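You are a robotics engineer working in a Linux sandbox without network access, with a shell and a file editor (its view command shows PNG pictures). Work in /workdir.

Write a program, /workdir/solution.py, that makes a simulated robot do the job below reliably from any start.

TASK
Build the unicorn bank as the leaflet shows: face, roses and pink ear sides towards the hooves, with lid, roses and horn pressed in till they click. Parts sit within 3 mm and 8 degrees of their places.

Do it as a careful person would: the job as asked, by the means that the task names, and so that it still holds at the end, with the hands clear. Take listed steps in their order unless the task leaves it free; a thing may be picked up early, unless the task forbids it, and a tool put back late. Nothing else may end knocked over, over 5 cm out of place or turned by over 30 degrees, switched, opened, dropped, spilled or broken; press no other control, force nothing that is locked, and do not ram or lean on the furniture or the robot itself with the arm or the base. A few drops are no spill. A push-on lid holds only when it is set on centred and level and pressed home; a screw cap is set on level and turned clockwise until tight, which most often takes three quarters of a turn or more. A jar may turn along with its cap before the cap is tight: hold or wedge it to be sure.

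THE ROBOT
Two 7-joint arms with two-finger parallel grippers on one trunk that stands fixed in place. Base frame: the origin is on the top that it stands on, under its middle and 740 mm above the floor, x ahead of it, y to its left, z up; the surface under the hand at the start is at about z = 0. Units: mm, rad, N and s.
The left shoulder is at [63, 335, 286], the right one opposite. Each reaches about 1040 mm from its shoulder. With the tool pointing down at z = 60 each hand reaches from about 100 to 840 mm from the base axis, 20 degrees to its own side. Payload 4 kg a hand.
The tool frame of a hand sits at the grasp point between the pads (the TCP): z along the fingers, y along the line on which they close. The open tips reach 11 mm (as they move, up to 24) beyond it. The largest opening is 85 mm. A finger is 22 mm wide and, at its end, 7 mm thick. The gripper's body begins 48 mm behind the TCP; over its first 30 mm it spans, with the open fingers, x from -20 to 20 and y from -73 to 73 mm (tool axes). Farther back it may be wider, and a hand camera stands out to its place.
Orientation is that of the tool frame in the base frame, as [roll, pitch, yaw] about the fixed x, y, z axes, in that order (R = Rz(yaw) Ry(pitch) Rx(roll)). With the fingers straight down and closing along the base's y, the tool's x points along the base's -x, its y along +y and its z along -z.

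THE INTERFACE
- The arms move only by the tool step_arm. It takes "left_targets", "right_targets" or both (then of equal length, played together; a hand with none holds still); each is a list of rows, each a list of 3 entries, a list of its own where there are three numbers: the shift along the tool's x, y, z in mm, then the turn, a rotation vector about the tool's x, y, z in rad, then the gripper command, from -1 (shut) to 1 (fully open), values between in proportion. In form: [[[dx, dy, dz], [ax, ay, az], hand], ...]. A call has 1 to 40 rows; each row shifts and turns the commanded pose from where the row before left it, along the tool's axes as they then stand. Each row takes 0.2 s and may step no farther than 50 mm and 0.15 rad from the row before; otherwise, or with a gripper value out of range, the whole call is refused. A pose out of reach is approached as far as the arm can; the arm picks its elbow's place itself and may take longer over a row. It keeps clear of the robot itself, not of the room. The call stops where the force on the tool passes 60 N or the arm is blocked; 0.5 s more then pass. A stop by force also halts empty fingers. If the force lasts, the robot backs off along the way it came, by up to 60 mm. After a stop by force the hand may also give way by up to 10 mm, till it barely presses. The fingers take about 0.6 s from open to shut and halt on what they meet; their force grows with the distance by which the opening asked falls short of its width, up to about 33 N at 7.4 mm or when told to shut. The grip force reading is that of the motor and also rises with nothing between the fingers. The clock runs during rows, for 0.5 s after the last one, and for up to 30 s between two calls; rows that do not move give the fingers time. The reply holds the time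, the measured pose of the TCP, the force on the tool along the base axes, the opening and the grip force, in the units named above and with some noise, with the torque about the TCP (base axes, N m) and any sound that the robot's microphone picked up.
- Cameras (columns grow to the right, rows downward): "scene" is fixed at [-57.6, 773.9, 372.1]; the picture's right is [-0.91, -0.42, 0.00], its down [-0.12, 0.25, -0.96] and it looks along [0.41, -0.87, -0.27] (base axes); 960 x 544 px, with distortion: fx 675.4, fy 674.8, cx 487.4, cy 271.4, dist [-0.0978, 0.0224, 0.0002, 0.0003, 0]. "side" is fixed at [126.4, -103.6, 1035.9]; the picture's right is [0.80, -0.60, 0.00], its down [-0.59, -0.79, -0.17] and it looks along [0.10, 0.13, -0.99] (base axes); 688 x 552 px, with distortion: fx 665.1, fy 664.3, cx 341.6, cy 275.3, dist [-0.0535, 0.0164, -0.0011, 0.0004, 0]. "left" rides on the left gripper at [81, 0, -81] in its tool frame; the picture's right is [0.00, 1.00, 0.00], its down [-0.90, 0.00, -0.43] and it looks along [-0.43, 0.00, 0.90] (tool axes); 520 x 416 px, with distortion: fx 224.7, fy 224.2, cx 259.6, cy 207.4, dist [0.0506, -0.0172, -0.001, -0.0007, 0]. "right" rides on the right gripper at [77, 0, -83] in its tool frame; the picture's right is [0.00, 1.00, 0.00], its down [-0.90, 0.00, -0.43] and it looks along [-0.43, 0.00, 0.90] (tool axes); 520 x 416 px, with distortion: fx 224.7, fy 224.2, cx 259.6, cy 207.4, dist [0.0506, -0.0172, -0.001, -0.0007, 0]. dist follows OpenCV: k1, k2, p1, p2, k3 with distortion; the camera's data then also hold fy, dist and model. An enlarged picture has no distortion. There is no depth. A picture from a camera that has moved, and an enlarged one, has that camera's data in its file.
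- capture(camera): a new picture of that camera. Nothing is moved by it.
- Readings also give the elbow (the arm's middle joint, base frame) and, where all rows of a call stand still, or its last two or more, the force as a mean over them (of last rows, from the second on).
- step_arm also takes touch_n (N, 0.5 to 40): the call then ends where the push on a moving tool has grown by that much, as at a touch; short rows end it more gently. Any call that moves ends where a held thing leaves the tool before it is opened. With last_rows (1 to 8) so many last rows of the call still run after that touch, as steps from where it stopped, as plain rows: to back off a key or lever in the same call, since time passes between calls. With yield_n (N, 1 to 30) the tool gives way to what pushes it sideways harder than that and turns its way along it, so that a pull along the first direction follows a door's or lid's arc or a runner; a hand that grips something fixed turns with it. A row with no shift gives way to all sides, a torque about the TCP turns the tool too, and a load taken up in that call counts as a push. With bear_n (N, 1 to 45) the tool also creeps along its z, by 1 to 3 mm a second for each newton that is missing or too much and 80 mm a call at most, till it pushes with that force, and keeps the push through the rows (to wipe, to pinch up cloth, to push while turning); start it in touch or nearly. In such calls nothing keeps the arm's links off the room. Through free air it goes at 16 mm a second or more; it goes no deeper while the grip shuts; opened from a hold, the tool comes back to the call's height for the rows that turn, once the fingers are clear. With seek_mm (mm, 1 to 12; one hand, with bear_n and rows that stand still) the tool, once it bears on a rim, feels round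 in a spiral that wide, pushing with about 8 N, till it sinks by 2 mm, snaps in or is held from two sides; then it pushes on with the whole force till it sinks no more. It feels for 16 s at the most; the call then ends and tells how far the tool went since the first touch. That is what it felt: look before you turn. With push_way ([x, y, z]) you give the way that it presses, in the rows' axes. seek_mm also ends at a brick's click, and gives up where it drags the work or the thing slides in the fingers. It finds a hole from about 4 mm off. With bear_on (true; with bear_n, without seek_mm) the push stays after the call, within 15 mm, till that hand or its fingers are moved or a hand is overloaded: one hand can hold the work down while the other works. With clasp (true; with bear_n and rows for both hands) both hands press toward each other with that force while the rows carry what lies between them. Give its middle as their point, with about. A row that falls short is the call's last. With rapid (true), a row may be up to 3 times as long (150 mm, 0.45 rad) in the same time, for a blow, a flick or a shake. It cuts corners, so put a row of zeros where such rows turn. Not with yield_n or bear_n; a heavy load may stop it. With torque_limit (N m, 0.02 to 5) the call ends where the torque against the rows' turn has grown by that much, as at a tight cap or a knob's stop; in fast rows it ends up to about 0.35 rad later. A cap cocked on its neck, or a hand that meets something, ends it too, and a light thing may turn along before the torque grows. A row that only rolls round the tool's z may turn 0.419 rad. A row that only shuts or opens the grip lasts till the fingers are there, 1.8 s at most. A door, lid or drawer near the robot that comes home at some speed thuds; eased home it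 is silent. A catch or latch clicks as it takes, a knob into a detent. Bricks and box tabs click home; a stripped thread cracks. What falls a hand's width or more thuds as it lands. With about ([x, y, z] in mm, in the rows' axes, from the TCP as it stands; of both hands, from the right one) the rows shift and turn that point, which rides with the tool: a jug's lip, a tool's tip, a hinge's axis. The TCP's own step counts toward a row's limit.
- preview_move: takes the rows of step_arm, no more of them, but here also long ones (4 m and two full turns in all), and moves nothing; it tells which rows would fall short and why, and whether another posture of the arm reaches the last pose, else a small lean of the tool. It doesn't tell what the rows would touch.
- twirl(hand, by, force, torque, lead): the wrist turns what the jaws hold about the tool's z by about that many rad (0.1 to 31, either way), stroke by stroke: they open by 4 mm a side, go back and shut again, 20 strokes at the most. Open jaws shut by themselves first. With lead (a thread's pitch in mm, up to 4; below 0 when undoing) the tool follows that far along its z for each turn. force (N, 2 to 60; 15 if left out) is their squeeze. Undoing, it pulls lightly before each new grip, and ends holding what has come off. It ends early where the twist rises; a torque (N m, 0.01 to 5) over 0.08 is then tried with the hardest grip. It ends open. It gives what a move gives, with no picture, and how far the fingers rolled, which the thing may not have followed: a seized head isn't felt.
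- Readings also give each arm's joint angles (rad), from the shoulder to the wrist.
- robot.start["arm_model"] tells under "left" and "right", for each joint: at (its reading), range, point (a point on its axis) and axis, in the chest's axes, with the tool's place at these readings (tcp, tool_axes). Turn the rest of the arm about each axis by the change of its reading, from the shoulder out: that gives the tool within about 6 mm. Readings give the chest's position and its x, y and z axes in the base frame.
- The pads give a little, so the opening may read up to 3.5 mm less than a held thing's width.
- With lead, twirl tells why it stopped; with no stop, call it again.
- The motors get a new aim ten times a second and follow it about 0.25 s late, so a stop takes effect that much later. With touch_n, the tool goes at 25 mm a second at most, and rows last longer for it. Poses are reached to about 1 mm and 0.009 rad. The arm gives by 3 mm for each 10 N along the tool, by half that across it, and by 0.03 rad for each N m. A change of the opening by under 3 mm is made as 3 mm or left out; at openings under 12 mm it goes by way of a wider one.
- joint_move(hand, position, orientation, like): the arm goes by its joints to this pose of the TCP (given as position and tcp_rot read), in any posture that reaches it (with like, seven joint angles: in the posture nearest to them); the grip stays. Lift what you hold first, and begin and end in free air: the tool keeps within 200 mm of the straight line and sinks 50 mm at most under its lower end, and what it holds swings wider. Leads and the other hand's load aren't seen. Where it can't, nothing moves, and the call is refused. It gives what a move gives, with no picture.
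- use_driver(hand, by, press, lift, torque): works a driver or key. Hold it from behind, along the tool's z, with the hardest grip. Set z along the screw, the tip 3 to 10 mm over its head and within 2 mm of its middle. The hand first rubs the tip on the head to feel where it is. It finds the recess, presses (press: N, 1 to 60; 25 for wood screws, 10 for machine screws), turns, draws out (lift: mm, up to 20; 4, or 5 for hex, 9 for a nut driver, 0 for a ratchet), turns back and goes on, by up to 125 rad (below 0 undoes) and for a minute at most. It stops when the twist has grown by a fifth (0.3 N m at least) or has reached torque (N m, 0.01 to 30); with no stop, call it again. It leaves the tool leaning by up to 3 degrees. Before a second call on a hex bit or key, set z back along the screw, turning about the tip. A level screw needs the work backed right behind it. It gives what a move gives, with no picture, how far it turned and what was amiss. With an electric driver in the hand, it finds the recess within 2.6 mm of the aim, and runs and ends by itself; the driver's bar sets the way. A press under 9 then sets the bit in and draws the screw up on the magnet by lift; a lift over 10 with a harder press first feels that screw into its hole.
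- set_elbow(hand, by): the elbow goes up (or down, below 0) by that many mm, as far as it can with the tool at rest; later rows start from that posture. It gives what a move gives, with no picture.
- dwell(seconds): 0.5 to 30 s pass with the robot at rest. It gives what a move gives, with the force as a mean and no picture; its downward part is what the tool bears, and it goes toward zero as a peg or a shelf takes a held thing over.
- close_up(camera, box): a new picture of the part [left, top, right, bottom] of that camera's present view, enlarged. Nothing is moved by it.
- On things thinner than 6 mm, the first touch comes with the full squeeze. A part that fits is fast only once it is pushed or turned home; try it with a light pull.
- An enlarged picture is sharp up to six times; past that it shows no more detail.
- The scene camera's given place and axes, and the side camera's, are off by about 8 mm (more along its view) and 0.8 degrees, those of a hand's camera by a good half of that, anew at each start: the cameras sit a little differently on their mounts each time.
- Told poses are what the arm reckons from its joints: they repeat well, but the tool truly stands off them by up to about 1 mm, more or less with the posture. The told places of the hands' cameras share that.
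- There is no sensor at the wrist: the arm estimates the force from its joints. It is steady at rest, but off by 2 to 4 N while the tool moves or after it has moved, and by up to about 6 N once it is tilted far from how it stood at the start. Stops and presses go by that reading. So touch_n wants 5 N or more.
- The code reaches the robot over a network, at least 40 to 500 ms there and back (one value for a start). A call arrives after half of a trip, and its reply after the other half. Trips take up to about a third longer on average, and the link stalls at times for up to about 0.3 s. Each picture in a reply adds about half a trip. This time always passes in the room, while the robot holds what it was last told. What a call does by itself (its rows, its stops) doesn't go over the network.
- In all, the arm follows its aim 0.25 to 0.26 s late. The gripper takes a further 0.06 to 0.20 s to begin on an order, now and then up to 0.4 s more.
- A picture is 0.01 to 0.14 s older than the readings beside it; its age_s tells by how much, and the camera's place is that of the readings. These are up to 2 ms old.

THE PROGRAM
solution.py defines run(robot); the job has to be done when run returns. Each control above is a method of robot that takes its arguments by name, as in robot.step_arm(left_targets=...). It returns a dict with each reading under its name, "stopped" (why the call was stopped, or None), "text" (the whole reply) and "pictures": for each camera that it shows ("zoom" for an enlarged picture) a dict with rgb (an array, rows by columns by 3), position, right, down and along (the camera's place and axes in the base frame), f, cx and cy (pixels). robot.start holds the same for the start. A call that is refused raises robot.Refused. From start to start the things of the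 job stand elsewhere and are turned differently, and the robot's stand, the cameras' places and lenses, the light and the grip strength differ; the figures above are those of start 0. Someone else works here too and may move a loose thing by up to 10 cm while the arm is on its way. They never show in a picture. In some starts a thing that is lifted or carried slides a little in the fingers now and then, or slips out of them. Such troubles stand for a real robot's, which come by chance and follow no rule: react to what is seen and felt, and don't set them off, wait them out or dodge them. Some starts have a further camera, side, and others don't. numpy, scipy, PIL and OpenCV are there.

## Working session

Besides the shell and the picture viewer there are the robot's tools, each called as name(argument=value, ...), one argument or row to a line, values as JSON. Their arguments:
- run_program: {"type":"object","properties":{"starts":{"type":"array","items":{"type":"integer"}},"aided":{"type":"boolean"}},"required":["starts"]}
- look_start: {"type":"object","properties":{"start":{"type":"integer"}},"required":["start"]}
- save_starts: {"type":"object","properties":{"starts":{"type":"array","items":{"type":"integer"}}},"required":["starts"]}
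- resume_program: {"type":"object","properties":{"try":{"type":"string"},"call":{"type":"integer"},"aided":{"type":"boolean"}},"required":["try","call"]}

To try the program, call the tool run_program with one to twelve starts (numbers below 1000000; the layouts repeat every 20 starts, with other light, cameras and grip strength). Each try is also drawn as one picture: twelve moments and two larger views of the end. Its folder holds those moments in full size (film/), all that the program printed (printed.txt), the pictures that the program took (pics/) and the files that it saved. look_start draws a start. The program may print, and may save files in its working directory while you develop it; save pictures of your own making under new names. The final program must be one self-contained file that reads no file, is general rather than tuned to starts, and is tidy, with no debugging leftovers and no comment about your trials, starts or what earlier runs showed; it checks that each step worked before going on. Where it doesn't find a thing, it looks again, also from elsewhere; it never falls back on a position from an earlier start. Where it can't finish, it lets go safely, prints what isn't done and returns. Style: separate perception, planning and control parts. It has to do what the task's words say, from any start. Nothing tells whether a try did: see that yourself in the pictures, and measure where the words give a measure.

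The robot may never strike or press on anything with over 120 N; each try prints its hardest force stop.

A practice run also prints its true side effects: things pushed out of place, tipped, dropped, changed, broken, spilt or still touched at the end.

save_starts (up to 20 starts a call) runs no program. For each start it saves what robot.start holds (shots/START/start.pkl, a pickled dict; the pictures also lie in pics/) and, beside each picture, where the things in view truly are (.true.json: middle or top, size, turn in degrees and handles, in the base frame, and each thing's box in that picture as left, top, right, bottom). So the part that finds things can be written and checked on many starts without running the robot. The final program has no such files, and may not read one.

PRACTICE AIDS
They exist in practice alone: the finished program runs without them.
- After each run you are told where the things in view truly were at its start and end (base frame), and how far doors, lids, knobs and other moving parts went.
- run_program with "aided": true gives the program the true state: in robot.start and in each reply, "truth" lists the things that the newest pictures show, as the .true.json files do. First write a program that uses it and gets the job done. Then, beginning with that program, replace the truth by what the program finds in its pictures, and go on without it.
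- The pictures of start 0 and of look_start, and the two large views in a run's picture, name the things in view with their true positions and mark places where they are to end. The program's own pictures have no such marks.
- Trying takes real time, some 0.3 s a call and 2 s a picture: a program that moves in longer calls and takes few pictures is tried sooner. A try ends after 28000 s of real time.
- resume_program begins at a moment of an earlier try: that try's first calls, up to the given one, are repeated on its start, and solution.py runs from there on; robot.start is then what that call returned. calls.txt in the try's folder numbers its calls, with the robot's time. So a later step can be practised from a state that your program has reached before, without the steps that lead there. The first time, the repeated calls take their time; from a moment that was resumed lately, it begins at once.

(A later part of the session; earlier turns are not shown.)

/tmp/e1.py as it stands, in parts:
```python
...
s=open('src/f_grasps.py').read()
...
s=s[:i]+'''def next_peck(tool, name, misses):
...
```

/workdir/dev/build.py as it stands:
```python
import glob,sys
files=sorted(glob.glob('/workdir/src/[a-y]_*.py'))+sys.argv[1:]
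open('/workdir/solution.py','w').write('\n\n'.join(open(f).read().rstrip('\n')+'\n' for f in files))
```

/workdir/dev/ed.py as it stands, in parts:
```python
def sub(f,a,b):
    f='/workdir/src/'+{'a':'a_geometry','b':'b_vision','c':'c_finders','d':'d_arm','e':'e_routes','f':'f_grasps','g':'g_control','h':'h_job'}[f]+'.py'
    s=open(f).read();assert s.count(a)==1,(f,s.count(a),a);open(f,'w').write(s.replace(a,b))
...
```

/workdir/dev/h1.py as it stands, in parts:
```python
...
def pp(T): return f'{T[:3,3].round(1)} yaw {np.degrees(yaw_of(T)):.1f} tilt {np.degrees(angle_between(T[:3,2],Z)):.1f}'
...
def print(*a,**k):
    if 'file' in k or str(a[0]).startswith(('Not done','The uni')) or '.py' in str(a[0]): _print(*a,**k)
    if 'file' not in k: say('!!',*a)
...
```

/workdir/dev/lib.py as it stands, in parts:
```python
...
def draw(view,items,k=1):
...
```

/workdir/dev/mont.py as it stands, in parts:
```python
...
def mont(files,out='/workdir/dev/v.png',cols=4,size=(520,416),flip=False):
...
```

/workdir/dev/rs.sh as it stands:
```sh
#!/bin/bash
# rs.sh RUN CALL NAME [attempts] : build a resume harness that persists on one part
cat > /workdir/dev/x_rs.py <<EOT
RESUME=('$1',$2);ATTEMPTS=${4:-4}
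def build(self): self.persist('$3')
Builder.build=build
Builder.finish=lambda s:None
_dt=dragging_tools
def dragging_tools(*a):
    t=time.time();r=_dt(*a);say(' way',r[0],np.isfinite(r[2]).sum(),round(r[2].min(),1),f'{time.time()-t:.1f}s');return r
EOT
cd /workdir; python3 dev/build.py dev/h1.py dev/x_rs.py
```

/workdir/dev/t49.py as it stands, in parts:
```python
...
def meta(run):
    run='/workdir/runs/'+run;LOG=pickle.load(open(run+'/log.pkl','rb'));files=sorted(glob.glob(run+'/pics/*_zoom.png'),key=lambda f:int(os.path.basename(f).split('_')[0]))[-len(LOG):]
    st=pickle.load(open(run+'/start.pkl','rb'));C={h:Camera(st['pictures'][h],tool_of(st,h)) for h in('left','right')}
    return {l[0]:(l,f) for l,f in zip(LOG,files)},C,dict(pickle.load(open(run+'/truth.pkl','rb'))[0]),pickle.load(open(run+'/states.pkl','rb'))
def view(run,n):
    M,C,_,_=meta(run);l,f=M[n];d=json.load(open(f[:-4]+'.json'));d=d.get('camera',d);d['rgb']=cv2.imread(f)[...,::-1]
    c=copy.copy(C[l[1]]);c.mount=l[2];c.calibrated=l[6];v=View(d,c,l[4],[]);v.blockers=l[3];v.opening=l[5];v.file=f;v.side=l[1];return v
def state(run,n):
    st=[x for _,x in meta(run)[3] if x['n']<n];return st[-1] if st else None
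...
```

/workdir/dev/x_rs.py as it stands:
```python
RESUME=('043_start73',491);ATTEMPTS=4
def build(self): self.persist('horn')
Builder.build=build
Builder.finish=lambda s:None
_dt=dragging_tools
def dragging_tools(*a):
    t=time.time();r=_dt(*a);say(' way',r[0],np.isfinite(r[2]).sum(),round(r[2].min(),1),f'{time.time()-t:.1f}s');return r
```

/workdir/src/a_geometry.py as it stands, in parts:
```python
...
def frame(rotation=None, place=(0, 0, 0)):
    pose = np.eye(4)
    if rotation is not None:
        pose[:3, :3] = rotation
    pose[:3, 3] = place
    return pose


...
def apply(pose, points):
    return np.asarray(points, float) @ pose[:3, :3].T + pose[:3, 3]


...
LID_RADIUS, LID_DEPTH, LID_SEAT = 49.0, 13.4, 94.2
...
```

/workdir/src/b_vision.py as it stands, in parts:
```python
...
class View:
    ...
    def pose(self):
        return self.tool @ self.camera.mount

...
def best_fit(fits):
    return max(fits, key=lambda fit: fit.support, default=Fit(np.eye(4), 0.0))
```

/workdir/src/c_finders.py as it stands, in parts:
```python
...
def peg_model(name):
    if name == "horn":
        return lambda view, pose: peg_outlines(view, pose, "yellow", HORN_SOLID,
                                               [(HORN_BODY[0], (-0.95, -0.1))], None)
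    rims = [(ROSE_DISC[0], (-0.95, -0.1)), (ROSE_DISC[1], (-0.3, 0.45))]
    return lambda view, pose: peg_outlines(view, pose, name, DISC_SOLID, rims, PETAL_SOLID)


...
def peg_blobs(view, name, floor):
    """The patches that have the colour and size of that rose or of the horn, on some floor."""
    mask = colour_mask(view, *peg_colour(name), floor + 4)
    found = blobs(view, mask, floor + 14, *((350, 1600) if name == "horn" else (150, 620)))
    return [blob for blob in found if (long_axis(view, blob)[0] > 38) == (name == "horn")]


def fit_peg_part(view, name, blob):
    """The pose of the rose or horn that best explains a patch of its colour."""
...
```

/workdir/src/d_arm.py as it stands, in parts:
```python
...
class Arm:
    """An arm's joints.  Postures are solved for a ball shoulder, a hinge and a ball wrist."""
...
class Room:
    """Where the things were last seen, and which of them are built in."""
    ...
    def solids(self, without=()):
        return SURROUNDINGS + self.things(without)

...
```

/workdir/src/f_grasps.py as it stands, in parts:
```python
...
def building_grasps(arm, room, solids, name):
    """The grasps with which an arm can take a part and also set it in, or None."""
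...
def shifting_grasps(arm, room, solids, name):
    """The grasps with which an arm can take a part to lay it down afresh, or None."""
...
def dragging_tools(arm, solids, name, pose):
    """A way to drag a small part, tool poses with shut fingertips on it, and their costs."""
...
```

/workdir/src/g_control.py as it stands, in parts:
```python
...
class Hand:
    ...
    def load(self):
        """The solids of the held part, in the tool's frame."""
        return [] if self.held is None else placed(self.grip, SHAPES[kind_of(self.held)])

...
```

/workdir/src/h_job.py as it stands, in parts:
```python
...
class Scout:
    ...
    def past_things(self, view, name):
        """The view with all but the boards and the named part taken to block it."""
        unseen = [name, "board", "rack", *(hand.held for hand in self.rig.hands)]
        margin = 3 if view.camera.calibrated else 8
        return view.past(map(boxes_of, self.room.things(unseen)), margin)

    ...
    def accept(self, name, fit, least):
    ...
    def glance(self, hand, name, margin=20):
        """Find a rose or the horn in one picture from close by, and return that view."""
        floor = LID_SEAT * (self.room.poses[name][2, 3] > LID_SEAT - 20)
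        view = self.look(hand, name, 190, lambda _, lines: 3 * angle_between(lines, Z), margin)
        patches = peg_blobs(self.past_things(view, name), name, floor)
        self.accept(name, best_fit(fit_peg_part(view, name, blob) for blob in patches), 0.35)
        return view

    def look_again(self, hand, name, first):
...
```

View /workdir/dev/v.png

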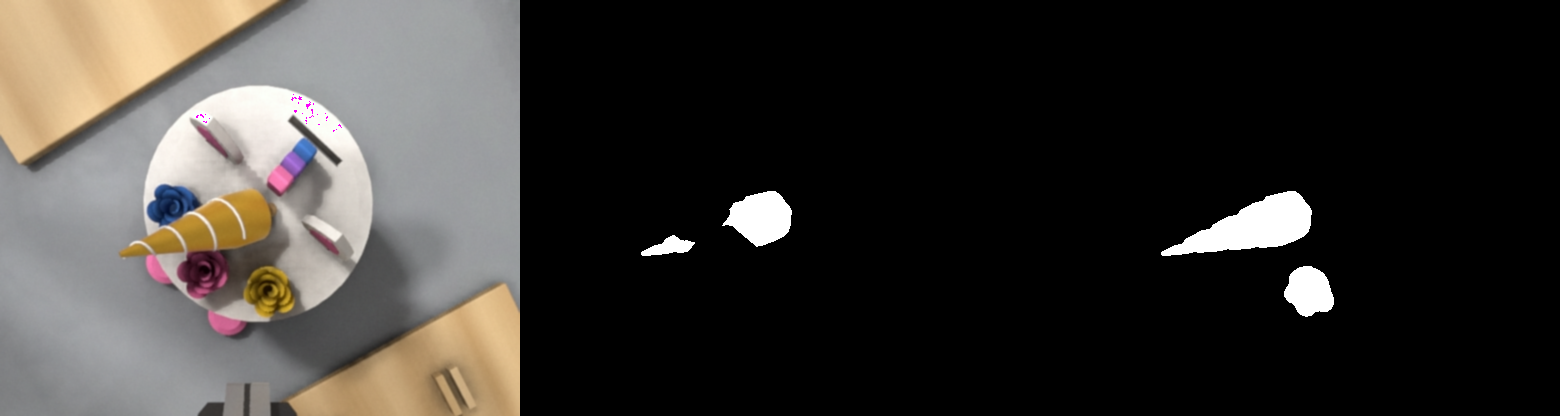

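```bash
cd /workdir/dev; cat ../src/f_grasps.py; cat ed.py
```

```text
# ======================================================================================
# Planning: viewpoints and grasps
# ======================================================================================

def tilted_tools(yaws, tilts):
    """Tool orientations, by degrees of yaw and of tilt towards the camera's side."""
    return np.array([turn(Z * yaw * DEG) @ turn(Y * tilt * DEG) @ DOWN
                     for yaw in yaws for tilt in tilts])


def upright_tools(place, yaws=range(0, 360, 15)):
    return np.array([frame(rotation, place) for rotation in tilted_tools(yaws, [0])])


def viewpoints(camera, point, span, solids):
    """Tool poses from which the camera has the point that far off, clear of the fingers.

    With them come the directions from the point to the camera, and costs for blocked sight
    and for low fingers.
    """
    mark = camera.mount[:3, 3] + span * unit(Z - 0.2 * X)
    tools = np.array([frame(rotation, point - rotation @ mark)
                      for rotation in tilted_tools(range(0, 360, 20), range(-45, 46, 15))])
    lines = unit((tools @ camera.mount)[:, :3, 3] - point)
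    sight = as_spheres(point + lines[:, None] * np.arange(22, 130, 8)[:, None])
    blocked = np.clip(1 - gaps(sight, solids).min(1) / 12, 0, 1)
    return tools, lines, 4 * blocked + (np.maximum(0, 110 - tools[:, 2, 3]) / 40) ** 2


def crowding(directions, others, least):
    """By how much each direction comes nearer to some others than that angle."""
    return sum(np.maximum(0, least - angle_between(directions, other)) for other in others)


def peeks(camera, hover, points, blockers):
    """Poses beside and above a hovering tool, with costs for what they hide of some points."""
    shifts = grid(range(-120, 121, 40), range(-120, 121, 40), (0, 50, 100))
    tools, costs = np.array([shifted(hover, shift) for shift in shifts]), norm(shifts) / 100
    for index, tool in enumerate(tools):
        eye = (tool @ camera.mount)[:3, 3]
        local = apply(inverse(tool @ camera.mount), points)
        seen = np.all(np.abs(local[:, :2]) < local[:, 2:] * [0.95, 0.75], axis=1)
        for pose, boxes in blockers:
            seen &= ~hidden(eye, points, tool @ pose, boxes)
        steepness = angle_between(eye - points.mean(0), Z)
        costs[index] += 8 * (1 - seen.mean()) + 6 * max(0, steepness - 50 * DEG)
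    return tools, costs


Span = namedtuple("Span", "wide tight loose")
Span.__doc__ = "The openings asked for going round a part, for holding it and for letting it go."
SPANS = {"sleeve": Span(30, 0, 22), "lid": Span(24, 3, 22), "rose": Span(30, 17.4, 26),
         "ear": Span(18, 0, 14), "horn": Span(30, 16.4, 24)}
EDGEWISE = Span(32, 18.5, 26.5)         # for an ear that is taken by its edges

Grasps = namedtuple("Grasps", "poses costs span")
Grasps.__doc__ = "Tool poses in a part's frame, what each costs, and the openings for them."

# For each kind of part: the height above its seat at which it enters the bank, and the depths
# at which it may be let go, the best first.
ENTRIES = {"sleeve": (86.0, (67,)), "lid": (CUP_HEIGHT + LID_DEPTH - LID_SEAT, (6,)),
           "rose": (PEG_LENGTH, (7, 5.5, 4)), "ear": (EAR_TAB[1], (10, 7, 4)),
           "horn": (PEG_LENGTH, (7, 5.5, 4))}
HOVER = 55.0                            # hands come straight down from so high


def gathered(choices, span):
    """Grasps from pairs of a pose and a cost."""
    choices = list(choices)
    return Grasps(np.reshape([pose for pose, _ in choices], (-1, 4, 4)),
                  np.array([cost for _, cost in choices], float), span)


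def pinch(point, pointing, closing, depth, width, offset=0.0):
    """The tool pose at which the pads hold a point, so far from their tips and middles."""
    across = np.cross(closing, pointing)
    return frame(np.column_stack([across, closing, pointing]),
                 point + pointing * (depth - fingertip(width)) - across * offset)


def sleeve_grasps():
    """Pinches on the wall, by preference upright and with a cheek towards the camera."""
    for angle, side, tilt in grid(np.arange(0, 360, 15) * DEG, (-1, 1), (-20 * DEG, 0, 20 * DEG)):
        closing = side * heading(angle)
        grasp = pinch(47.0 * heading(angle), turn(closing * tilt) @ -Z, closing, 13.0, 4.0)
        camera = apply(grasp, 80 * X) * [1, 1, 0]
        yield grasp, 2 * abs(tilt) + 1.5 * (angle_between(camera, -Y) > 60 * DEG)


def lid_grasps():
    """Pinches on the mane's sides, by preference upright and with the holes in sight."""
    for side, tilt in grid((-1, 1), np.arange(-60, 61, 15) * DEG):
        pointing = turn(X * tilt) @ -Z
        depth = (12.0 - 0.5 * PAD_WIDTH * abs(np.sin(tilt))) / np.cos(tilt)
        grasp = pinch(MANE_FOOT + 15.5 * Z, pointing, side * X, depth, MANE_SIZE[0])
        yield grasp, 1.5 * tilt ** 2 + (grasp[1, 0] > 0) * (0.4 + 4 * max(0, tilt))


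def ear_grasps(tilts):
    """Pinches on the faces, by preference deep and from the tip."""
    for side, tilt, depth in grid((-1, 1), np.array(tilts) * DEG, (10, 4)):
        grasp = pinch(19 * Z, turn(Y * -side * tilt) @ -Z, side * Y, depth, EAR_THICKNESS)
        yield grasp, 2 * tilt ** 2 + 0.1 * (10 - depth)


def edge_grasps(slants, sides=(1,)):
    """Pinches on an ear's edges where it is widest, slanting in from its tip over one face.

    A corner of each pad holds it.  Side 1 has the camera at the tab.
    """
    for face, slant, side in grid((-1, 1), slants, sides):
        pointing, height = turn(X * face * slant * DEG) @ -Z, 24 if slant == 90 else 12
        grasp = pinch(height * Z, pointing, -side * face * X, 0, 22.0, -side * PAD_WIDTH / 2)
        yield grasp, 0.02 * slant


def peg_grasps(kind, slants, sides=(1,)):
    """Pinches across a turned body, slanting in from its top; side 1 has the camera at the peg.

    The best ones have the body's axis deep between the pads, and low down on the body.
    """
    levels = np.arange(0.0, 32 if kind == "horn" else 15)
    for slant, side, height, reach in grid(slants, sides, levels[1:-1:2], np.arange(-4, 7, 1.5)):
        pointing = turn(Y * -slant * DEG) @ -Z
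        grasp = pinch(height * Z + reach * X, pointing, side * Y, 0, 19.0)
        axis = apply(inverse(grasp), levels[:, None] * Z)
        inside = np.minimum(PAD_WIDTH / 2 - np.abs(axis[:, 0]), fingertip(19.0) - axis[:, 2])
        firm = levels[inside > 2.5]
        if len(firm) >= 4:
            yield grasp, 0.1 * max(0, firm[0] - 3) + 0.3 * max(0, 6.5 - inside.max())


def clearing_grasps(name, pose, opening):
    """Pinches from any side that may get a small part out of a corner."""
    points = apply(pose, surface_points(SHAPES[kind_of(name)]))
    body = apply(pose, (8 if is_turned(name) else 14) * Z)
    for yaw, tilt, offset in grid(range(0, 360, 15), range(-60, 61, 20), (-7, 0, 7)):
        closing = heading(yaw * DEG)
        pointing = turn(closing * tilt * DEG) @ -Z
        local = apply(inverse(pinch(body, pointing, closing, 0, opening, offset)), points)
        between = local[np.abs(local[:, 0]) < PAD_WIDTH / 2 + 2, 1]
        middle = body + closing * (between.min() + between.max()) / 2
        for depth in (6, 3, 0) if np.ptp(between) < opening - 3 else ():
            grasp = inverse(pose) @ pinch(middle, pointing, closing, depth, opening - 5, offset)
            askew = abs(grasp[2, 1]) if is_turned(name) else 8 * abs(grasp[0, 1] * grasp[2, 1])
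            yield grasp, 0.1 * abs(offset) + 0.3 * (6 - depth) + askew


def usual_grasps(name):
    """The sets of grasps with which a part may be set in, the best first."""
    kind = kind_of(name)
    choices = {"sleeve": sleeve_grasps(), "lid": lid_grasps(),
               "rose": peg_grasps("rose", (45, 60, 72)), "ear": ear_grasps(range(-60, 61, 15)),
               "horn": peg_grasps("horn", (40, 50, 60, 70))}[kind]
    yield gathered(choices, SPANS[kind])
    if kind == "ear":
        yield gathered(edge_grasps((30, 40, 50, 60)), EDGEWISE)


def spins(name, step):
    """The turns about its own z that leave a part the same."""
    angles = np.arange(0, 360 if is_turned(name) else 1, step) * DEG
    return np.array([level_frame((0, 0, 0), angle) for angle in angles])


def seatings(room, name, step):
    """The poses at which a part may be let go in the bank, and costs for the shallow ones."""
    (entry, depths), poses = ENTRIES[kind_of(name)], room.seat(name) @ spins(name, step)
    return (np.vstack([raised(poses, entry - depth) for depth in depths]),
            np.repeat(0.3 * (depths[0] - np.array(depths)), len(poses)))


def lift_at_bank(name):
    return HOVER + ENTRIES[kind_of(name)][1][0]


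def costing(grasps, costs):
    """The grasps with some costs added, but for those that become impossible."""
    costs = grasps.costs + costs
    return Grasps(grasps.poses[np.isfinite(costs)], costs[np.isfinite(costs)], grasps.span)


def all_round(grasps, name, pose):
    """The grasps from every side of a turned part, beginning with the side that is up."""
    spun = spins(name, 12)
    if is_turned(name):
        spun = level_frame((0, 0, 0), np.arctan2(-pose[2, 1], -pose[2, 0])) @ spun
    return Grasps((spun @ grasps.poses[:, None]).reshape(-1, 4, 4),
                  grasps.costs.repeat(len(spun)), grasps.span)


def lean_costs(tools):
    """Tools have to point downward, by preference with their fingers at the same height."""
    return np.where(tools[:, 2, 2] < -0.4, 4 * tools[:, 2, 1] ** 2, np.inf)


def for_taking(arm, solids, pose, grasps):
    """Those grasps with which an arm can take a part at that pose."""
    wide = grasps.span.wide
    between = as_spheres(grid(np.linspace(-0.5, 0.5, 5) * PAD_WIDTH, np.linspace(-0.5, 0.5, 9) * wide,
                              fingertip(wide) - np.array([0, 6, 12])))
    grasps = costing(grasps, lean_costs(pose @ grasps.poses))
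    grasps = costing(grasps, site_costs(arm, pose @ grasps.poses, wide, solids, HOVER))
    alone = gaps(carried(pose @ grasps.poses, between), solids, 1).min(1) > 0
    return costing(grasps, np.where(alone, 0, np.inf))


def for_setting(arm, room, solids, name, grasps):
    """Those grasps with which an arm can set a part in."""
    poses, depth_costs = seatings(room, name, 20)
    tools = (poses @ grasps.poses[:, None]).reshape(-1, 4, 4)
    costs = site_costs(arm, tools, grasps.span.loose, solids, lift_at_bank(name))
    return costing(grasps, (costs.reshape(-1, len(poses)) + depth_costs).min(1))


def first_usable(sets):
    return next((grasps for grasps in sets if len(grasps.costs)), None)


def building_grasps(arm, room, solids, name):
    """The grasps with which an arm can take a part and also set it in, or None."""
    pose = room.poses[name]
    return first_usable(
        for_taking(arm, solids, pose,
                   all_round(for_setting(arm, room, solids, name, grasps), name, pose))
        for grasps in usual_grasps(name))


# The ways in which each kind of part may be let go a little above the table, the best first.
# A rose or the horn that lies has its x pointing down.  An ear that is let go at a lean, on its
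# tab or on an edge, falls on its back.
ON_ITS_BACK = frame(turn(X * -90 * DEG), (0, -14, 2.5))
ON_ITS_FACE = frame(turn(X * 90 * DEG), (0, 14, 2.5))
ON_ITS_TAB = frame(turn(X * -16 * DEG), (0, -15, EAR_TAB[1] + 0.5))
RESTS = {
    "sleeve": [frame(place=Z * (SLEEVE_HEIGHT + 0.5))],
    "lid": [frame(place=Z * (LID_DEPTH + 0.5))],
    "rose": [frame(turn(Y * 86 * DEG), (-3, 0, 10.7)), frame(turn(Y * np.pi), 17 * Z),
             frame(place=Z * (PEG_LENGTH + 0.5))],
    "horn": [frame(turn(Y * 102 * DEG), (-22, 0, 13.9))],
    "ear": [ON_ITS_BACK, ON_ITS_TAB,
            *(frame(turn(Y * roll * DEG), 11 * Z) @ ON_ITS_BACK for roll in (-60, 60)), ON_ITS_FACE],
}


def for_resting(rest, grasps):
    """Those grasps that leave room for the table when their part rests so."""
    tools = rest @ grasps.poses
    return costing(grasps, lean_costs(tools) + hand_costs(tools, grasps.span.wide, [TABLE], HOVER))


def tipping_grasps():
    """The grasps with which an ear that lies on its face can be stood on its tab."""
    return for_resting(ON_ITS_TAB, gathered(edge_grasps(range(30, 51, 5), (1, -1)), EDGEWISE))


def shifting_grasps(arm, room, solids, name):
    """The grasps with which an arm can take a part to lay it down afresh, or None."""
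    pose, kind = room.poses[name], kind_of(name)
    if is_turned(name):
        across = gathered(peg_grasps(kind, range(60, 136, 15), (1, -1)), SPANS[kind])
        across = costing(across, hand_costs(RESTS[kind][0] @ across.poses, 26, [TABLE], HOVER)
                         + (across.poses[:, 2, 0] > 0))
        sets, openings = [all_round(across, name, pose)], (27, 34)
    elif kind == "ear":
        sets = [gathered(ear_grasps(range(-105, 106, 15)), SPANS[kind]),
                *([tipping_grasps()] if pose[2, 1] > 0.5 else []),
                gathered(edge_grasps(range(30, 91, 15), (1, -1)), EDGEWISE)]
        openings = (34,)
    else:
        sets, openings = usual_grasps(name), ()
    sets = itertools.chain(sets, (
        gathered(clearing_grasps(name, pose, wide), Span(wide, wide - 9.5, wide))
        for wide in openings))
    return first_usable(for_taking(arm, solids, pose, grasps) for grasps in sets)


def free_places(room, name):
    """The best places on bare table for a part, as level poses, and their costs."""
    places = grid(range(170, 451, 35), range(-455, 561, 35), (0,))
    radius = EXTENTS[kind_of(name)][1]
    spare = gaps(as_spheres(places + 8 * Z, radius), room.things([name]), 45)
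    costs = np.where(spare > 5, (45 - spare) / 12 + norm(places - room.poses[name][:3, 3]) / 150
                     + np.maximum(0, 240 - norm(places)) / 50, np.inf)
    best, yaws = costs.argsort()[:30], np.arange(0, 360, 30) * DEG
    return (np.array([level_frame(place, yaw) for place in places[best] for yaw in yaws]),
            costs[best].repeat(len(yaws)))


def retaking_costs(arm, solids, places, rest, sets):
    """What it costs to take a part that rests so at each place, with the best of some grasps."""
    grasps = first_usable(for_resting(rest, grasps) for grasps in sets)
    if grasps is None:
        return np.full(len(places), np.inf)
    tools = places @ rest @ grasps.poses[grasps.costs.argmin()]
    return grasps.costs.min() + site_costs(arm, tools, grasps.span.wide, solids, HOVER)


def rebuilding_costs(arms, room, name, places, rest):
    """What it costs to build in a part that rests so at each place; the first arm is preferred."""
    solids, costs = room.solids([name]), [np.full(len(places), 18.0)]
    for arm, extra in zip(arms, (0, 2)):
        sets = (for_setting(arm, room, solids, name, grasps) for grasps in usual_grasps(name))
        costs.append(extra + retaking_costs(arm, solids, places, rest, sets))
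    return np.min(costs, axis=0)


def resting_tools(arms, room, name, grip, opening):
    """Tool poses at which to lay a held part down so that it is easily built in, and costs."""
    places, place_costs = free_places(room, name)
    tools, costs, pointing = [], [], inverse(grip)[:3, 2]
    spin = level_frame((0, 0, 0), -np.arctan2(pointing[1], pointing[0]) * is_turned(name))
    for rank, rest in enumerate(RESTS[kind_of(name)]):
        tool = rest @ spin @ inverse(grip)
        drop = max(0, 1 - apply(tool, finger_points(opening)[:, :3])[:, 2].min())
        tools.append(places @ raised(tool, drop))
        if rest is ON_ITS_FACE:
            later = 18 + np.minimum(18, retaking_costs(arms[0], room.solids([name]), places, rest,
                                                       [tipping_grasps()]))
        elif rank == 0 or name not in EAR_SLOTS:
            later = rebuilding_costs(arms, room, name, places, rest)
        costs.append(place_costs + 2 * rank + 0.3 * drop + lean_costs(tool[None]) + later)
    return np.vstack(tools), np.concatenate(costs)


def dragging_ways(solids, name, pose):
    """Level shifts that take a small part into the open, the best first."""
    body = apply(pose, surface_points(SHAPES[kind_of(name)]))
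    floor = max(0, *(top for top in (0, BOARD_TOP, LID_SEAT) if top < body[:, 2].min() + 4))
    around = np.vstack([circle(radius, middle_of(name, pose) * [1, 1, 0] + (floor + rise) * Z, 24)
                        for radius, rise in ((12, 2), (24, 2), (36, 2), (50, 30), (70, 50))])
    body[:, 2] = np.maximum(body[:, 2], floor + 2)
    ways = np.array([heading(angle * DEG) * length
                     for angle, length in grid(range(0, 360, 20), (25, 40))])
    paths = as_spheres(body + ways[:, None, None] * np.linspace(0, 1, 9)[:, None, None])
    depths = np.maximum(0, -gaps(paths, solids, 0)).max(2)
    crowded = (gaps(as_spheres(around + ways[:, None]), solids, 1) < 0).mean(1)
    rolling = is_turned(name) * norm(np.cross(unit(ways), pose[:3, 2]))
    return ways[np.argsort(0.5 * (depths.max(1) - depths[:, 0]) + 12 * crowded + norm(ways) / 60
                           + 0.5 * rolling)]


def dragging_tools(arm, solids, name, pose):
    """A way to drag a small part, tool poses with shut fingertips on it, and their costs."""
    spots = {"ear": [(14, 2), (4, 2), (24, 2)], "rose": [(7, 10)],      # (height, half thickness)
             "horn": [(9, 10.5), (19, 9.5), (29, 7.5)]}[kind_of(name)]
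    rotations = tilted_tools(range(0, 360, 30), (-40, -20, 0, 20, 40))
    lowest = fingertip(0) * Z - np.sign(rotations[:, 2, :1].round(2)) * PAD_WIDTH / 2 * X
    tools = np.array([frame(rotation, apply(pose, height * Z) + (half + 1) * Z - rotation @ tip)
                      for height, half in spots for rotation, tip in zip(rotations, lowest)])
    costs = 3 * angle_between(tools[:, :3, 2], -Z) + 0.4 * (np.arange(len(tools)) // len(rotations))
    for way in dragging_ways(solids, name, pose)[:8]:
        stops = [np.array([shifted(tool, shift) for tool in tools])
                 for shift in np.linspace(0 * way, way, 5)]
        total = costs + np.mean([site_costs(arm, stop, 0, solids, HOVER) for stop in stops], axis=0)
        if np.isfinite(total).any():
            return way, tools, total
    raise OutOfReach("there is no way to drag it")


def pressing_tools(room, name):
    """Upright poses at which shut fingertips are just above the spot where a part is pressed."""
    spot = {"lid": (0, -8, 0), "rose": (0, 0, 16), "horn": (0, 0, 59.5)}[kind_of(name)]
    tools = upright_tools(apply(room.poses[name], spot) + Z * (fingertip(0) + 4))
    return tools @ frame(place=Y * PAD_THICKNESS / 2 * (name == "horn"))


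def next_peck(tool, name, misses):
    """The level shift at which to try a seat next, when the part has missed it at these.

    A part is least sure to be where it seems in the plane of the pads, and a round one
    tends to sit a little deep between them.
    """
    closing = unit(tool[:3, 1] * [1, 1, 0])
    steps = grid(np.arange(-7, 7.1, 0.5), np.arange(-4, 4.1, 0.5))
    shifts = steps @ [np.cross(closing, Z), closing]
    likeliest, doubt, play = ((1, 0), (4, 2), 1.3) if is_turned(name) else ((0, 0), (4, 1.6), 1.0)

    def enters(shift):
        return 1 / (1 + (norm(shifts - shift) / play) ** 6)

    belief = (1 + norm((steps - likeliest) / doubt) ** 2) ** -3
    for miss in misses:
        belief *= 1 - 0.95 * enters(miss * [1, 1, 0])
    return max(shifts, key=lambda shift: enters(shift) @ belief)


def sub(f,a,b):
    f='/workdir/src/'+{'a':'a_geometry','b':'b_vision','c':'c_finders','d':'d_arm','e':'e_routes','f':'f_grasps','g':'g_control','h':'h_job'}[f]+'.py'
    s=open(f).read();assert s.count(a)==1,(f,s.count(a),a);open(f,'w').write(s.replace(a,b))
def between(f,a,b,new):
    f='/workdir/src/'+{'a':'a_geometry','b':'b_vision','c':'c_finders','d':'d_arm','e':'e_routes','f':'f_grasps','g':'g_control','h':'h_job'}[f]+'.py'
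    s=open(f).read();assert s.count(a)==1,(f,s.count(a),a);i=s.index(a);j=s.index(b,i+1) if b else len(s);open(f,'w').write(s[:i]+new+s[j:])
```

```bash
cd /workdir/dev; cat ../src/d_arm.py; cat t61.py
```

```text
# ======================================================================================
# Planning: the arms' kinematics, and clearance from what stands in the room
# ======================================================================================

def turns(axis, angles):
    """Rotation matrices about one unit axis, for an array of angles."""
    cross = np.cross(np.eye(3), axis)
    angles = np.asarray(angles)[..., None, None]
    return np.eye(3) + np.sin(angles) * cross + (1 - np.cos(angles)) * (cross @ cross)


def ball_angles(rotations):
    """Both sets of z-y-z angles of each rotation, along a new last but one axis."""
    first = np.arctan2(rotations[..., 1, 2], rotations[..., 0, 2])
    bend = np.arccos(np.clip(rotations[..., 2, 2], -1, 1))
    last = np.arctan2(rotations[..., 2, 1], -rotations[..., 2, 0])
    return wrap(np.stack([np.stack([first, bend, last], -1),
                          np.stack([first + np.pi, -bend, last + np.pi], -1)], -2))


class Arm:
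    """An arm's joints.  Postures are solved for a ball shoulder, a hinge and a ball wrist."""

    SWIVELS = np.arange(-75, 76, 15) * DEG      # the elbow's lean from straight up

    def __init__(self, model, chest):
        self.limits = np.array(model["range"])
        self.zero = np.array(model["at"])
        self.points = apply(chest, model["point"])
        self.axes = unit(model["axis"]) @ chest[:3, :3].T
        self.tool = chest @ frame(np.transpose(model["tool_axes"]), model["tcp"])
        links = self.links(np.zeros(7))
        axes = np.einsum("jab,jb->ja", links[:, :3, :3], self.axes)
        self.upright = np.column_stack([np.cross(axes[1], Z), axes[1], Z])
        self.signs = np.sign([axis @ (axes[1] if j % 2 else Z) for j, axis in enumerate(axes)])
        self.flange = self.upright.T @ (links[6] @ self.tool)[:3, :3]
        self.shoulder = self.points[1]
        self.lengths = norm(np.diff([*self.points[1::2], self.tool[:3, 3]], axis=0))

    def links(self, postures):
        """How each link has moved from the model's posture, as (..., 7, 4, 4)."""
        moved, links = np.eye(4), []
        for point, axis, angle in zip(self.points, self.axes,
                                      np.moveaxis(postures - self.zero, -1, 0)):
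            step = np.zeros(np.shape(angle) + (4, 4))
            step[..., :3, :3] = turns(axis, angle)
            step[..., :3, 3] = point - step[..., :3, :3] @ point
            step[..., 3, 3] = 1
            moved = moved @ step
            links.append(moved)
        return np.stack(links, -3)

    def place(self, postures):
        """The tool's poses, and the elbow's and the wrist's places."""
        links = self.links(postures)
        elbow, wrist = (links[..., j, :3, :] @ np.r_[self.points[j], 1] for j in (3, 5))
        return links[..., 6, :, :] @ self.tool, elbow, wrist

    def postures(self, tools):
        """For n tool poses: postures (n, k, 7), their elbows (n, k, 3) and their slack (n, k).

        Slack is the least distance to a joint's limit, below 0 where there is no such posture.
        """
        upper, fore, hand = self.lengths
        wrists = tools[:, :3, 3] - hand * tools[:, :3, 2]
        span, way = norm(wrists - self.shoulder), unit(wrists - self.shoulder)
        bend = np.arccos(np.clip((span ** 2 - upper ** 2 - fore ** 2) / (2 * upper * fore), -1, 1))
        side = unit(np.cross(Z, way))
        lean = (np.cos(self.SWIVELS)[:, None] * np.cross(way, side)[:, None]
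                + np.sin(self.SWIVELS)[:, None] * side[:, None])
        rise = np.arctan2(fore * np.sin(bend), upper + fore * np.cos(bend))[:, None, None]
        along = np.cos(rise) * way[:, None] + np.sin(rise) * lean
        hinge = self.signs[3] * np.cross(lean, way[:, None])
        at_shoulder = self.upright.T @ np.stack([np.cross(hinge, along), hinge, along], -1)
        forearm = at_shoulder @ turns(Y, self.signs[3] * bend)[:, None]
        at_wrist = (np.swapaxes(forearm, -1, -2)
                    @ (self.upright.T @ tools[:, :3, :3] @ self.flange.T)[:, None])
        postures = np.zeros((len(tools), len(self.SWIVELS), 2, 2, 7))
        postures[..., :3] = ball_angles(at_shoulder)[:, :, :, None] * self.signs[:3]
        postures[..., 3] = bend[:, None, None, None]
        postures[..., 4:] = ball_angles(at_wrist)[:, :, None] * self.signs[4:]
        postures = postures.reshape(len(tools), 4 * len(self.SWIVELS), 7)
        elbows = np.repeat(self.shoulder + upper * along, 4, axis=1)
        return postures, elbows, self.slack(postures)

    def slack(self, postures):
        return np.minimum(postures - self.limits[:, 0], self.limits[:, 1] - postures).min(-1)

    def exact(self, posture, tool):
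        """The nearby posture that puts the tool at just that pose."""
        weights = np.array([1, 1, 1, 300, 300, 300])
        for _ in range(4):
            links = self.links(posture)
            axes = np.einsum("jab,jb->ja", links[:, :3, :3], self.axes)
            points = np.einsum("jab,jb->ja", links[:, :3, :3], self.points) + links[:, :3, 3]
            reached = links[6] @ self.tool
            slopes = (np.c_[np.cross(axes, reached[:3, 3] - points), axes] * weights).T
            posture = posture + slopes.T @ np.linalg.solve(
                slopes @ slopes.T + 400 * np.eye(6), difference(reached, tool) * weights)
        return posture


Solid = namedtuple("Solid", "pose half radius")
Solid.__doc__ = "A box about the pose's origin, grown by the radius in its x-y plane."


def block(width, depth, low, high, at=(0, 0, 0)):
    return Solid(frame(place=np.add(at, Z * (low + high) / 2)),
                 np.array([width, depth, high - low]) / 2, 0.0)


def post(radius, low, high, at=(0, 0, 0)):
    return block(0, 0, low, high, at)._replace(radius=radius)


def placed(pose, solids):
    return [solid._replace(pose=pose @ solid.pose) for solid in solids]


def rod(start, end, radius):
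    return placed(axis_frame(start, end - start),
                  [post(radius, -radius, norm(end - start) + radius)])


def boxes_of(solid):
    """The solid's pose, and boxes in it that together cover it."""
    corners = [solid.half + 1.1 * solid.radius * heading(angle * DEG) for angle in (20, 37, 53, 70)]
    return solid.pose, [np.array([-corner, corner]) for corner in corners[:4 if solid.radius else 1]]


PEG_SHAPE = [post(2.75, -PEG_LENGTH, 0)]
BOARD_SHAPE = [block(BOARD_SIZE, BOARD_SIZE, 0, BOARD_TOP)]
SHAPES = {
    "cup": [post(CUP_FOOT, 0, FOOT_HEIGHT), post(CUP_OUTER, 0, CUP_HEIGHT)]
           + [post(HOOF_RADIUS, 0, HOOF_HEIGHT + 2, hoof) for hoof in HOOVES],
    "sleeve": [post(SLEEVE_OUTER, -SLEEVE_HEIGHT, 0)],
    "lid": [post(LID_RADIUS, -LID_DEPTH, 0), block(*MANE_SIZE[:2], 0, MANE_SIZE[2], MANE_FOOT)],
    "rose": PEG_SHAPE + [post(9.5, 0, 5.5), post(10.5, 5.5, 16)],
    "horn": PEG_SHAPE + [post(10.5, 0, 19), post(9.2, 19, 30), post(7, 30, 44), post(4, 44, 60)],
    "ear": [block(EAR_TAB[0], EAR_THICKNESS, -EAR_TAB[1], 0), block(25, EAR_THICKNESS, 0, 27),
            block(17, EAR_THICKNESS, 27, 41)],
    "board": BOARD_SHAPE,
    "rack": BOARD_SHAPE + [block(*size, at) for size, at in RACK_BLOCKS],
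    "leaflet": [block(LEAFLET_WIDTH, 130, 0, 100, Y * 130)] + placed(
        frame(turn(X * LEAFLET_SLOPE)),
        [block(LEAFLET_WIDTH + 20, LEAFLET_LENGTH, -40, 4, Y * LEAFLET_LENGTH / 2)]),
}
# The table, the trunk, and the bounds that keep the arms off the walls and the shelf ahead.
TABLE = block(4000, 4000, -200, 0)
SURROUNDINGS = [TABLE, post(52, 0, 75), block(160, 60, 65, 100), block(120, 80, 70, 135, X * -80),
                *rod(np.array([10, -6, 95]), np.array([-180, 0, 900]), 30),
                block(4000, 200, 0, 1500, Y * -665), block(200, 4000, 0, 1500, X * 780),
                block(400, 4000, 595, 690, X * 625), block(400, 4000, 510, 690, X * 730)]

# The gripper behind its fingers, as spheres (x, y, z, radius) with a margin.
HAND_BODY = np.array(
    [(x, y, -70, 22) for x in (-4, 4) for y in (-53, -26, 0, 26, 53)]
    + [(0, y, -92, 26) for y in (-35, 0, 35)] + [(0, 0, z, 46) for z in range(-135, -320, -30)]
    + [(82, 0, -99, 32), (50, 0, -108, 22)] + [(62, y, -153, 25) for y in (-28, 0, 28)]
    + [(-46, y, z, 17) for y in (-9, 9) for z in (-95, -112)], float)


def finger_points(opening):
    """Points on both fingers, as spheres without a radius."""
    counts = [(5, 2, 8), (3, 2, 6), (3, 4, 3)] * 2
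    return as_spheres(np.vstack([grid(*map(np.linspace, *box, count))
                                 for box, count in zip(finger_boxes(opening), counts)]))


def as_spheres(points, radius=0.0):
    return np.concatenate([points, np.full_like(points[..., :1], radius)], -1)


def surface_points(solids):
    """A few points on the edges of some solids."""
    ring = circle(1, count=12)
    return np.vstack([apply(solid.pose, np.sign(ring + 1e-3) * solid.half * [1, 1, 0]
                            + ring * solid.radius + Z * side * solid.half[2])
                      for solid in solids for side in (-1, 0, 1)])


def carried(tools, spheres):
    """Spheres of the tool's frame at each of n tool poses, as (n, m, 4)."""
    moved = np.empty((len(tools), *spheres.shape))
    moved[..., :3] = spheres[:, :3] @ np.swapaxes(tools[:, :3, :3], 1, 2) + tools[:, None, :3, 3]
    moved[..., 3] = spheres[:, 3]
    return moved


def gaps(spheres, solids, enough=40.0):
    """Each sphere's distance from the nearest solid, up to a distance that is enough."""
    points, radii = spheres[..., :3].reshape(-1, 3).astype(np.float32), spheres[..., 3].ravel()
    least = np.full(len(points), enough, float)
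    low, high = points.min(0, initial=np.inf), points.max(0, initial=-np.inf)
    reach = enough + radii.max(initial=0)
    for solid in solids:
        axes, centre = solid.pose[:3, :3], solid.pose[:3, 3]
        span = np.abs(axes) @ (solid.half + [solid.radius, solid.radius, 0])
        if np.max(np.maximum(low - centre, centre - high) - span) > reach:
            continue
        x, y, z = (np.abs((points - np.float32(centre)) @ np.float32(axes))
                   - np.float32(solid.half)).T
        flat = outside(x, y) - solid.radius
        least = np.minimum(least, outside(flat, z) - radii)
    return least.reshape(spheres.shape[:-1])


def outside(a, b):
    """The signed distance from a corner, given those from its two sides."""
    return np.sqrt(np.maximum(a, 0) ** 2 + np.maximum(b, 0) ** 2) + np.minimum(np.maximum(a, b), 0)


def lies_free(ear, floor, solids):
    """Whether an ear at that pose has a floor all under it, and nothing to lean on."""
    outline = apply(ear, mirrored(EAR_FACE, 0)) * [1, 1, 0]
    under, over = (gaps(as_spheres(outline + Z * (floor + rise)), solids) for rise in (-1, 5))
    return under.max() < 0 and over.min() > 4.5


def line_of(start, end, shares, radius):
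    """Spheres at some shares of the way between two arrays of points."""
    start, end = np.broadcast_arrays(start, end)
    shares = np.array(shares)[:, None]
    return as_spheres(start[..., None, :] * (1 - shares) + end[..., None, :] * shares, radius)


def limb_spheres(arm, elbows, wrists):
    return np.concatenate([line_of(arm.shoulder, elbows, (0.5, 0.75, 1), 62),
                           line_of(elbows, wrists, (0.25, 0.5, 0.75, 1), 56)], -2)


def column_of(arm):
    return [post(62, 0, arm.shoulder[2] + 55, arm.points[0] * [1, 1, 0])]


def arm_solids(arm, posture):
    """An arm as it stands, for the other one to keep clear of."""
    tool, elbow, wrist = arm.place(posture)
    return (column_of(arm) + rod(arm.shoulder, elbow, 70) + rod(elbow, wrist, 65)
            + placed(tool, [post(62, -320, -100), post(115, -175, -45), post(80, -45, 35)]))


class Room:
    """Where the things were last seen, and which of them are built in."""

    def __init__(self):
        self.poses = {}
        self.built = ["cup"]

    def solids(self, without=()):
        return SURROUNDINGS + self.things(without)

    def things(self, without=()):
        return [solid for name, pose in self.poses.items() if name not in without
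                for solid in placed(pose, SHAPES[kind_of(name)])]

    def seat(self, name):
        """The pose at which a part belongs."""
        if name in SEATS:
            return self.poses["lid"] @ frame(place=SEATS[name])
        return raised(self.poses["cup"], SLEEVE_SEAT if name == "sleeve" else LID_SEAT)

    def filled(self):
        return [name for name in self.built if name in SEATS]

    def move_bank(self, name, pose):
        """Take the whole bank to where one of its parts is seen."""
        motion = levelled(pose) @ inverse(self.poses.setdefault(name, pose))
        self.poses.update({part: motion @ self.poses[part] for part in self.built})
from t49 import *
for run,n,name in (('037_start54',177,'left ear'),('037_start54',380,'right ear'),('037_start43',646,'right ear'),('037_start42',600,'right ear'),('037_start41',171,'left ear'),('037_start47',340,'right ear'),('037_start49',308,'right ear')):
    st=state(run,n+1);S=pickle.load(open(f'/workdir/runs/{run}/start.pkl','rb'));chest=frame(np.transpose(S["chest axes"]), S["chest position"])
    room=Room();room.poses=st['poses'];room.built=st['built'];print(run,n,pp(room.poses[name]))
    for side in('left','right'):
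        arm=Arm(S['arm_model'][side],chest);sol=room.solids([name]);t=time.time()
        b=building_grasps(arm,room,sol,name);s=shifting_grasps(arm,room,sol,name);t1=time.time()
        try: w,T,c=dragging_tools(arm,sol,room.poses[name]);d=(w,np.isfinite(c).sum(),c.min().round(1),pp(T[c.argmin()]))
        except OutOfReach: d=None
        print('  ',side,b and (len(b.costs),b.span.wide),s and (len(s.costs),s.costs.min().round(1),s.span.wide),d,f'{t1-t:.1f} {time.time()-t1:.1f}')
```

```bash
cd /workdir/dev; python3 - <<'E'
from ed import *
sub('h','''        patches = peg_blobs(self.past_things(view, name), name, floor)
        self.accept(name, best_fit(fit_peg_part(view, name, blob) for blob in patches), 0.35)
''','''        patches = peg_blobs(self.past_things(view, name), name, floor)
        patches += peg_blobs(view, name, floor) if floor else []    # it may lie across others
        self.accept(name, best_fit(fit_peg_part(view, name, blob) for blob in patches), 0.35)
''')
E
cat > t68.py <<'E'
from t49 import *
run='044_start73'
M,C,T,S=meta(run)
v=view(run,504);st=state(run,504);name='horn'
room=Room();room.poses=st['poses'];room.built=st['built']
fit=best_fit(fit_peg_part(v,name,b) for b in peg_blobs(v,name,LID_SEAT));print(pp(fit.pose),fit.pose[:3,2],fit.support,apply(fit.pose,(0,0,24.25)),[t['centre'] for t in T[504] if t['name']=='peg horn'])
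room.poses[name]=fit.pose
mont([draw(v,[(peg_model(name),fit.pose)],2)],cols=1,size=(1040,832))
S=pickle.load(open(f'/workdir/runs/{run}/start.pkl','rb'));chest=frame(np.transpose(S["chest axes"]), S["chest position"])
for side in('left','right'):
        arm=Arm(S['arm_model'][side],chest);sol=room.solids([name]);t=time.time()
        b=building_grasps(arm,room,sol,name);t0=time.time();s=shifting_grasps(arm,room,sol,name);t1=time.time()
        try: w,T,c=dragging_tools(arm,sol,name,room.poses[name]);d=(w,np.isfinite(c).sum(),c.min().round(1),pp(T[c.argmin()]))
        except OutOfReach: d=None
        print('  ',side,b and (len(b.costs),b.span.wide,b.costs.min()),s and (len(s.costs),s.costs.min().round(1),s.span.wide),d,f'{t0-t:.1f} {t1-t0:.1f} {time.time()-t1:.1f}')
E
python3 t68.py; cat ../src/e_routes.py
```

```text
[307.52 105.28 100.8 ] yaw 12.7 tilt 53.9 [-0.791  0.166  0.59 ] 0.7966101694915254 [288.349 109.299 115.096] [[288.0, 109.0, 116.0]]
   left (89, 30, np.float64(5.455907894204053)) (30, np.float64(5.7), 30) (array([23.492, -8.551,  0.   ]), np.int64(78), np.float64(1.9), '[292.5  108.43 146.5 ] yaw 0.0 tilt 180.0') 17.9 3.7 0.3
   right (93, 30, np.float64(5.118585482102334)) (30, np.float64(5.5), 30) (array([23.492, -8.551,  0.   ]), np.int64(80), np.float64(1.7), '[292.5  108.43 146.5 ] yaw 0.0 tilt 180.0') 11.6 2.9 0.5
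# ======================================================================================
# Planning: where a hand can work, and how it gets there
# ======================================================================================

def hand_costs(tools, opening, solids, lift):
    """The cost of tight places for a hand that comes straight down on each tool pose."""
    costs = np.zeros(len(tools))
    for spheres, heights, weight in ((HAND_BODY, (0, lift / 2, lift), 4.0),
                                     (finger_points(opening), (0, 5, 12, 24, 45), 2.0)):
        fit = np.isfinite(costs)
        if not fit.any():
            break
        least = np.min([gaps(carried(raised(tools[fit], height), spheres), solids, 10).min(1)
                        for height in heights], axis=0)
        costs[fit] += np.where(least > 0, weight / (np.abs(least) + 0.7), np.inf)
    return costs


def posture_costs(arm, tools, solids, lift):
    """For each tool pose: the postures at that height above it, and what working so costs."""
    costs, ends = np.repeat(0.8 * arm.SWIVELS ** 2, 4), []
    for height in (0, lift):
        poses = raised(tools, height)
        postures, elbows, slack = arm.postures(poses)
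        wrists = poses[:, None, :3, 3] - arm.lengths[2] * poses[:, None, :3, 2]
        clear = gaps(limb_spheres(arm, elbows[:, ::4], wrists), solids).min(-1).repeat(4, 1)
        slack = np.minimum(slack, np.minimum(postures[..., 3] - 0.3, np.abs(postures[..., 5])))
        costs = costs + np.where((slack > 0.06) & (clear > 0),
                                 0.1 / (np.abs(slack) + 1e-3) + 6 / (np.abs(clear) + 10), np.inf)
        ends.append(postures)
    return ends[1], np.where(np.abs(ends[1] - ends[0]).max(-1) < 0.9, costs, np.inf)


def site_costs(arm, tools, opening, solids, lift):
    """What it costs this arm to work at each tool pose; infinite where it can't."""
    costs = posture_costs(arm, tools, solids, lift)[1].min(1)
    fit = np.isfinite(costs)
    if fit.any():
        costs[fit] += hand_costs(tools[fit], opening, solids + column_of(arm), lift)
    return costs


def stride(a, b):
    """How far apart two postures are; a roll of the wrist counts for little."""
    return norm((a - b) * [1, 1.5, 0.7, 1.5, 0.7, 1, 0.3])


class Router:
    """Finds a chain of postures between which an arm can move by its joints."""

    def __init__(self, arm, solids, opening, load):
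        self.arm, self.solids = arm, solids
        tips = grid((0,), (-opening / 2 - 5, opening / 2 + 5), (-30, -10, 10))
        self.spheres = np.vstack([HAND_BODY + [0, 0, 0, 8], as_spheres(tips, 30),
                                  as_spheres(np.reshape(load, (-1, 3)), 15)])

    def clearance(self, postures):
        tools, elbows, wrists = self.arm.place(postures)
        hand = carried(tools, self.spheres)
        upper_arm = line_of(self.arm.shoulder, elbows, np.linspace(0, 1, 7), 55)
        own = norm(hand[:, None, :, :3] - upper_arm[:, :, None, :3]) - hand[:, None, :, 3] - 55
        return np.min([gaps(hand, self.solids + column_of(self.arm)).min(1), own.min((1, 2)),
                       gaps(limb_spheres(self.arm, elbows, wrists), self.solids).min(1)], axis=0)

    def passable(self, a, b):
        """Whether the straight move is clear, or at least no tighter than its ends."""
        postures = np.linspace(a, b, int(np.abs(a - b).max() / 0.05) + 3)
        clear = self.clearance(postures)
        fading = np.minimum(np.linspace(2, 0, len(postures)), 1)
        return np.all(clear > np.minimum(min(clear[0], 0) * fading,
                                         min(clear[-1], 0) * fading[::-1]) - 2)

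    def aside_costs(self, start, tools):
        """What it costs to go straight from a posture to each of some tool poses close by."""
        postures, costs = posture_costs(self.arm, tools, self.solids, 0)
        strides = stride(postures, start)
        costs = np.where(strides < 1.0, 0.5 * costs + strides, np.inf)
        clear = self.clearance(postures[np.arange(len(tools)), costs.argmin(1)])
        return np.where(clear > min(self.clearance(start[None])[0], 0) - 1, costs.min(1), np.inf)

    def detours(self, start, goal):
        """Postures to go by: above and behind the direct way, and in front of the shoulder."""
        direct = np.linspace(start, goal, 4)
        tools = self.arm.place(direct)[0]
        front = self.arm.shoulder * [1, 0.7, 0] + [230, 0, 320]
        stops = [(posture, shifted(tool, shift)) for posture, tool in zip(direct, tools)
                 for shift in ((0, 0, 70), (0, 0, 170), (80, 0, 110), (-70, 0, 10), (-80, 0, 110),
                               (-120, 0, -10), (-150, 0, 60))]
        stops += [(posture, frame(turn(Z * yaw) @ DOWN, front)) for posture in (start, goal)
                  for yaw in np.arange(4) * np.pi / 2]
        postures, _, slack = self.arm.postures(np.array([tool for _, tool in stops]))
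        strides = stride(postures, np.array([near for near, _ in stops])[:, None])
        best = np.where(slack > 0.1, strides, np.inf).argmin(1)
        postures = postures[np.arange(len(stops)), best]
        return postures[(self.arm.slack(postures) > 0.1) & (self.clearance(postures) > 0)]

    def route(self, start, goal):
        """The postures after the start, or None."""
        if self.passable(start, goal):
            return self.in_legs([start, goal])
        nodes = [start, goal, *self.detours(start, goal)]
        queue, reached = [(0.0, 0.0, [0])], set()
        while queue:
            _, length, path = heapq.heappop(queue)
            if path[-1] in reached or len(path) > 1 and not self.passable(nodes[path[-2]],
                                                                          nodes[path[-1]]):
                continue
            if path[-1] == 1:
                return self.in_legs([nodes[index] for index in path])
            reached.add(path[-1])
            for index, node in enumerate(nodes):
                so_far = length + stride(nodes[path[-1]], node) + 0.3
                heapq.heappush(queue, (so_far + stride(node, goal), so_far, path + [index]))
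        return None

    def in_legs(self, postures):
        """Halve the moves on which the tool would swing wide or sink."""
        legs = []
        for a, b in zip(postures, postures[1:]):
            places = self.arm.place(np.linspace(a, b, 9))[0][:, :3, 3]
            swings = norm(places - np.linspace(places[0], places[-1], 9)).max() > 110
            sinks = places[:, 2].min() < places[[0, -1], 2].min() - 25
            legs += self.in_legs([a, (a + b) / 2, b]) if swings or sinks else [b]
        return legs


def routes_to(router, start, tools, costs, opening, lift, near):
    """The best of some tool poses, each with a route to the height above it.

    From there the arm can come straight down on the pose with its fingers at that opening.
    """
    arm, solids = router.arm, router.solids
    postures, working = posture_costs(arm, tools, solids, lift)
    working = working + 0.35 * stride(postures, start)
    costs = costs + working.min(1)
    fit = np.isfinite(costs)
    if fit.any():
        costs[fit] += hand_costs(tools[fit], opening, near + column_of(arm), lift)
    for index in costs.argsort()[:6]:
        for choice in working[index].argsort()[:2]:
            if np.isfinite(costs[index] + working[index, choice]):
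                goal = arm.exact(postures[index, choice], raised(tools[index], lift))
                route = router.route(start, goal)
                if route:
                    yield tools[index], route
```

```bash
cd /workdir; dev/rs.sh 043_start73 491 horn 4
```

```text
(no output)
```

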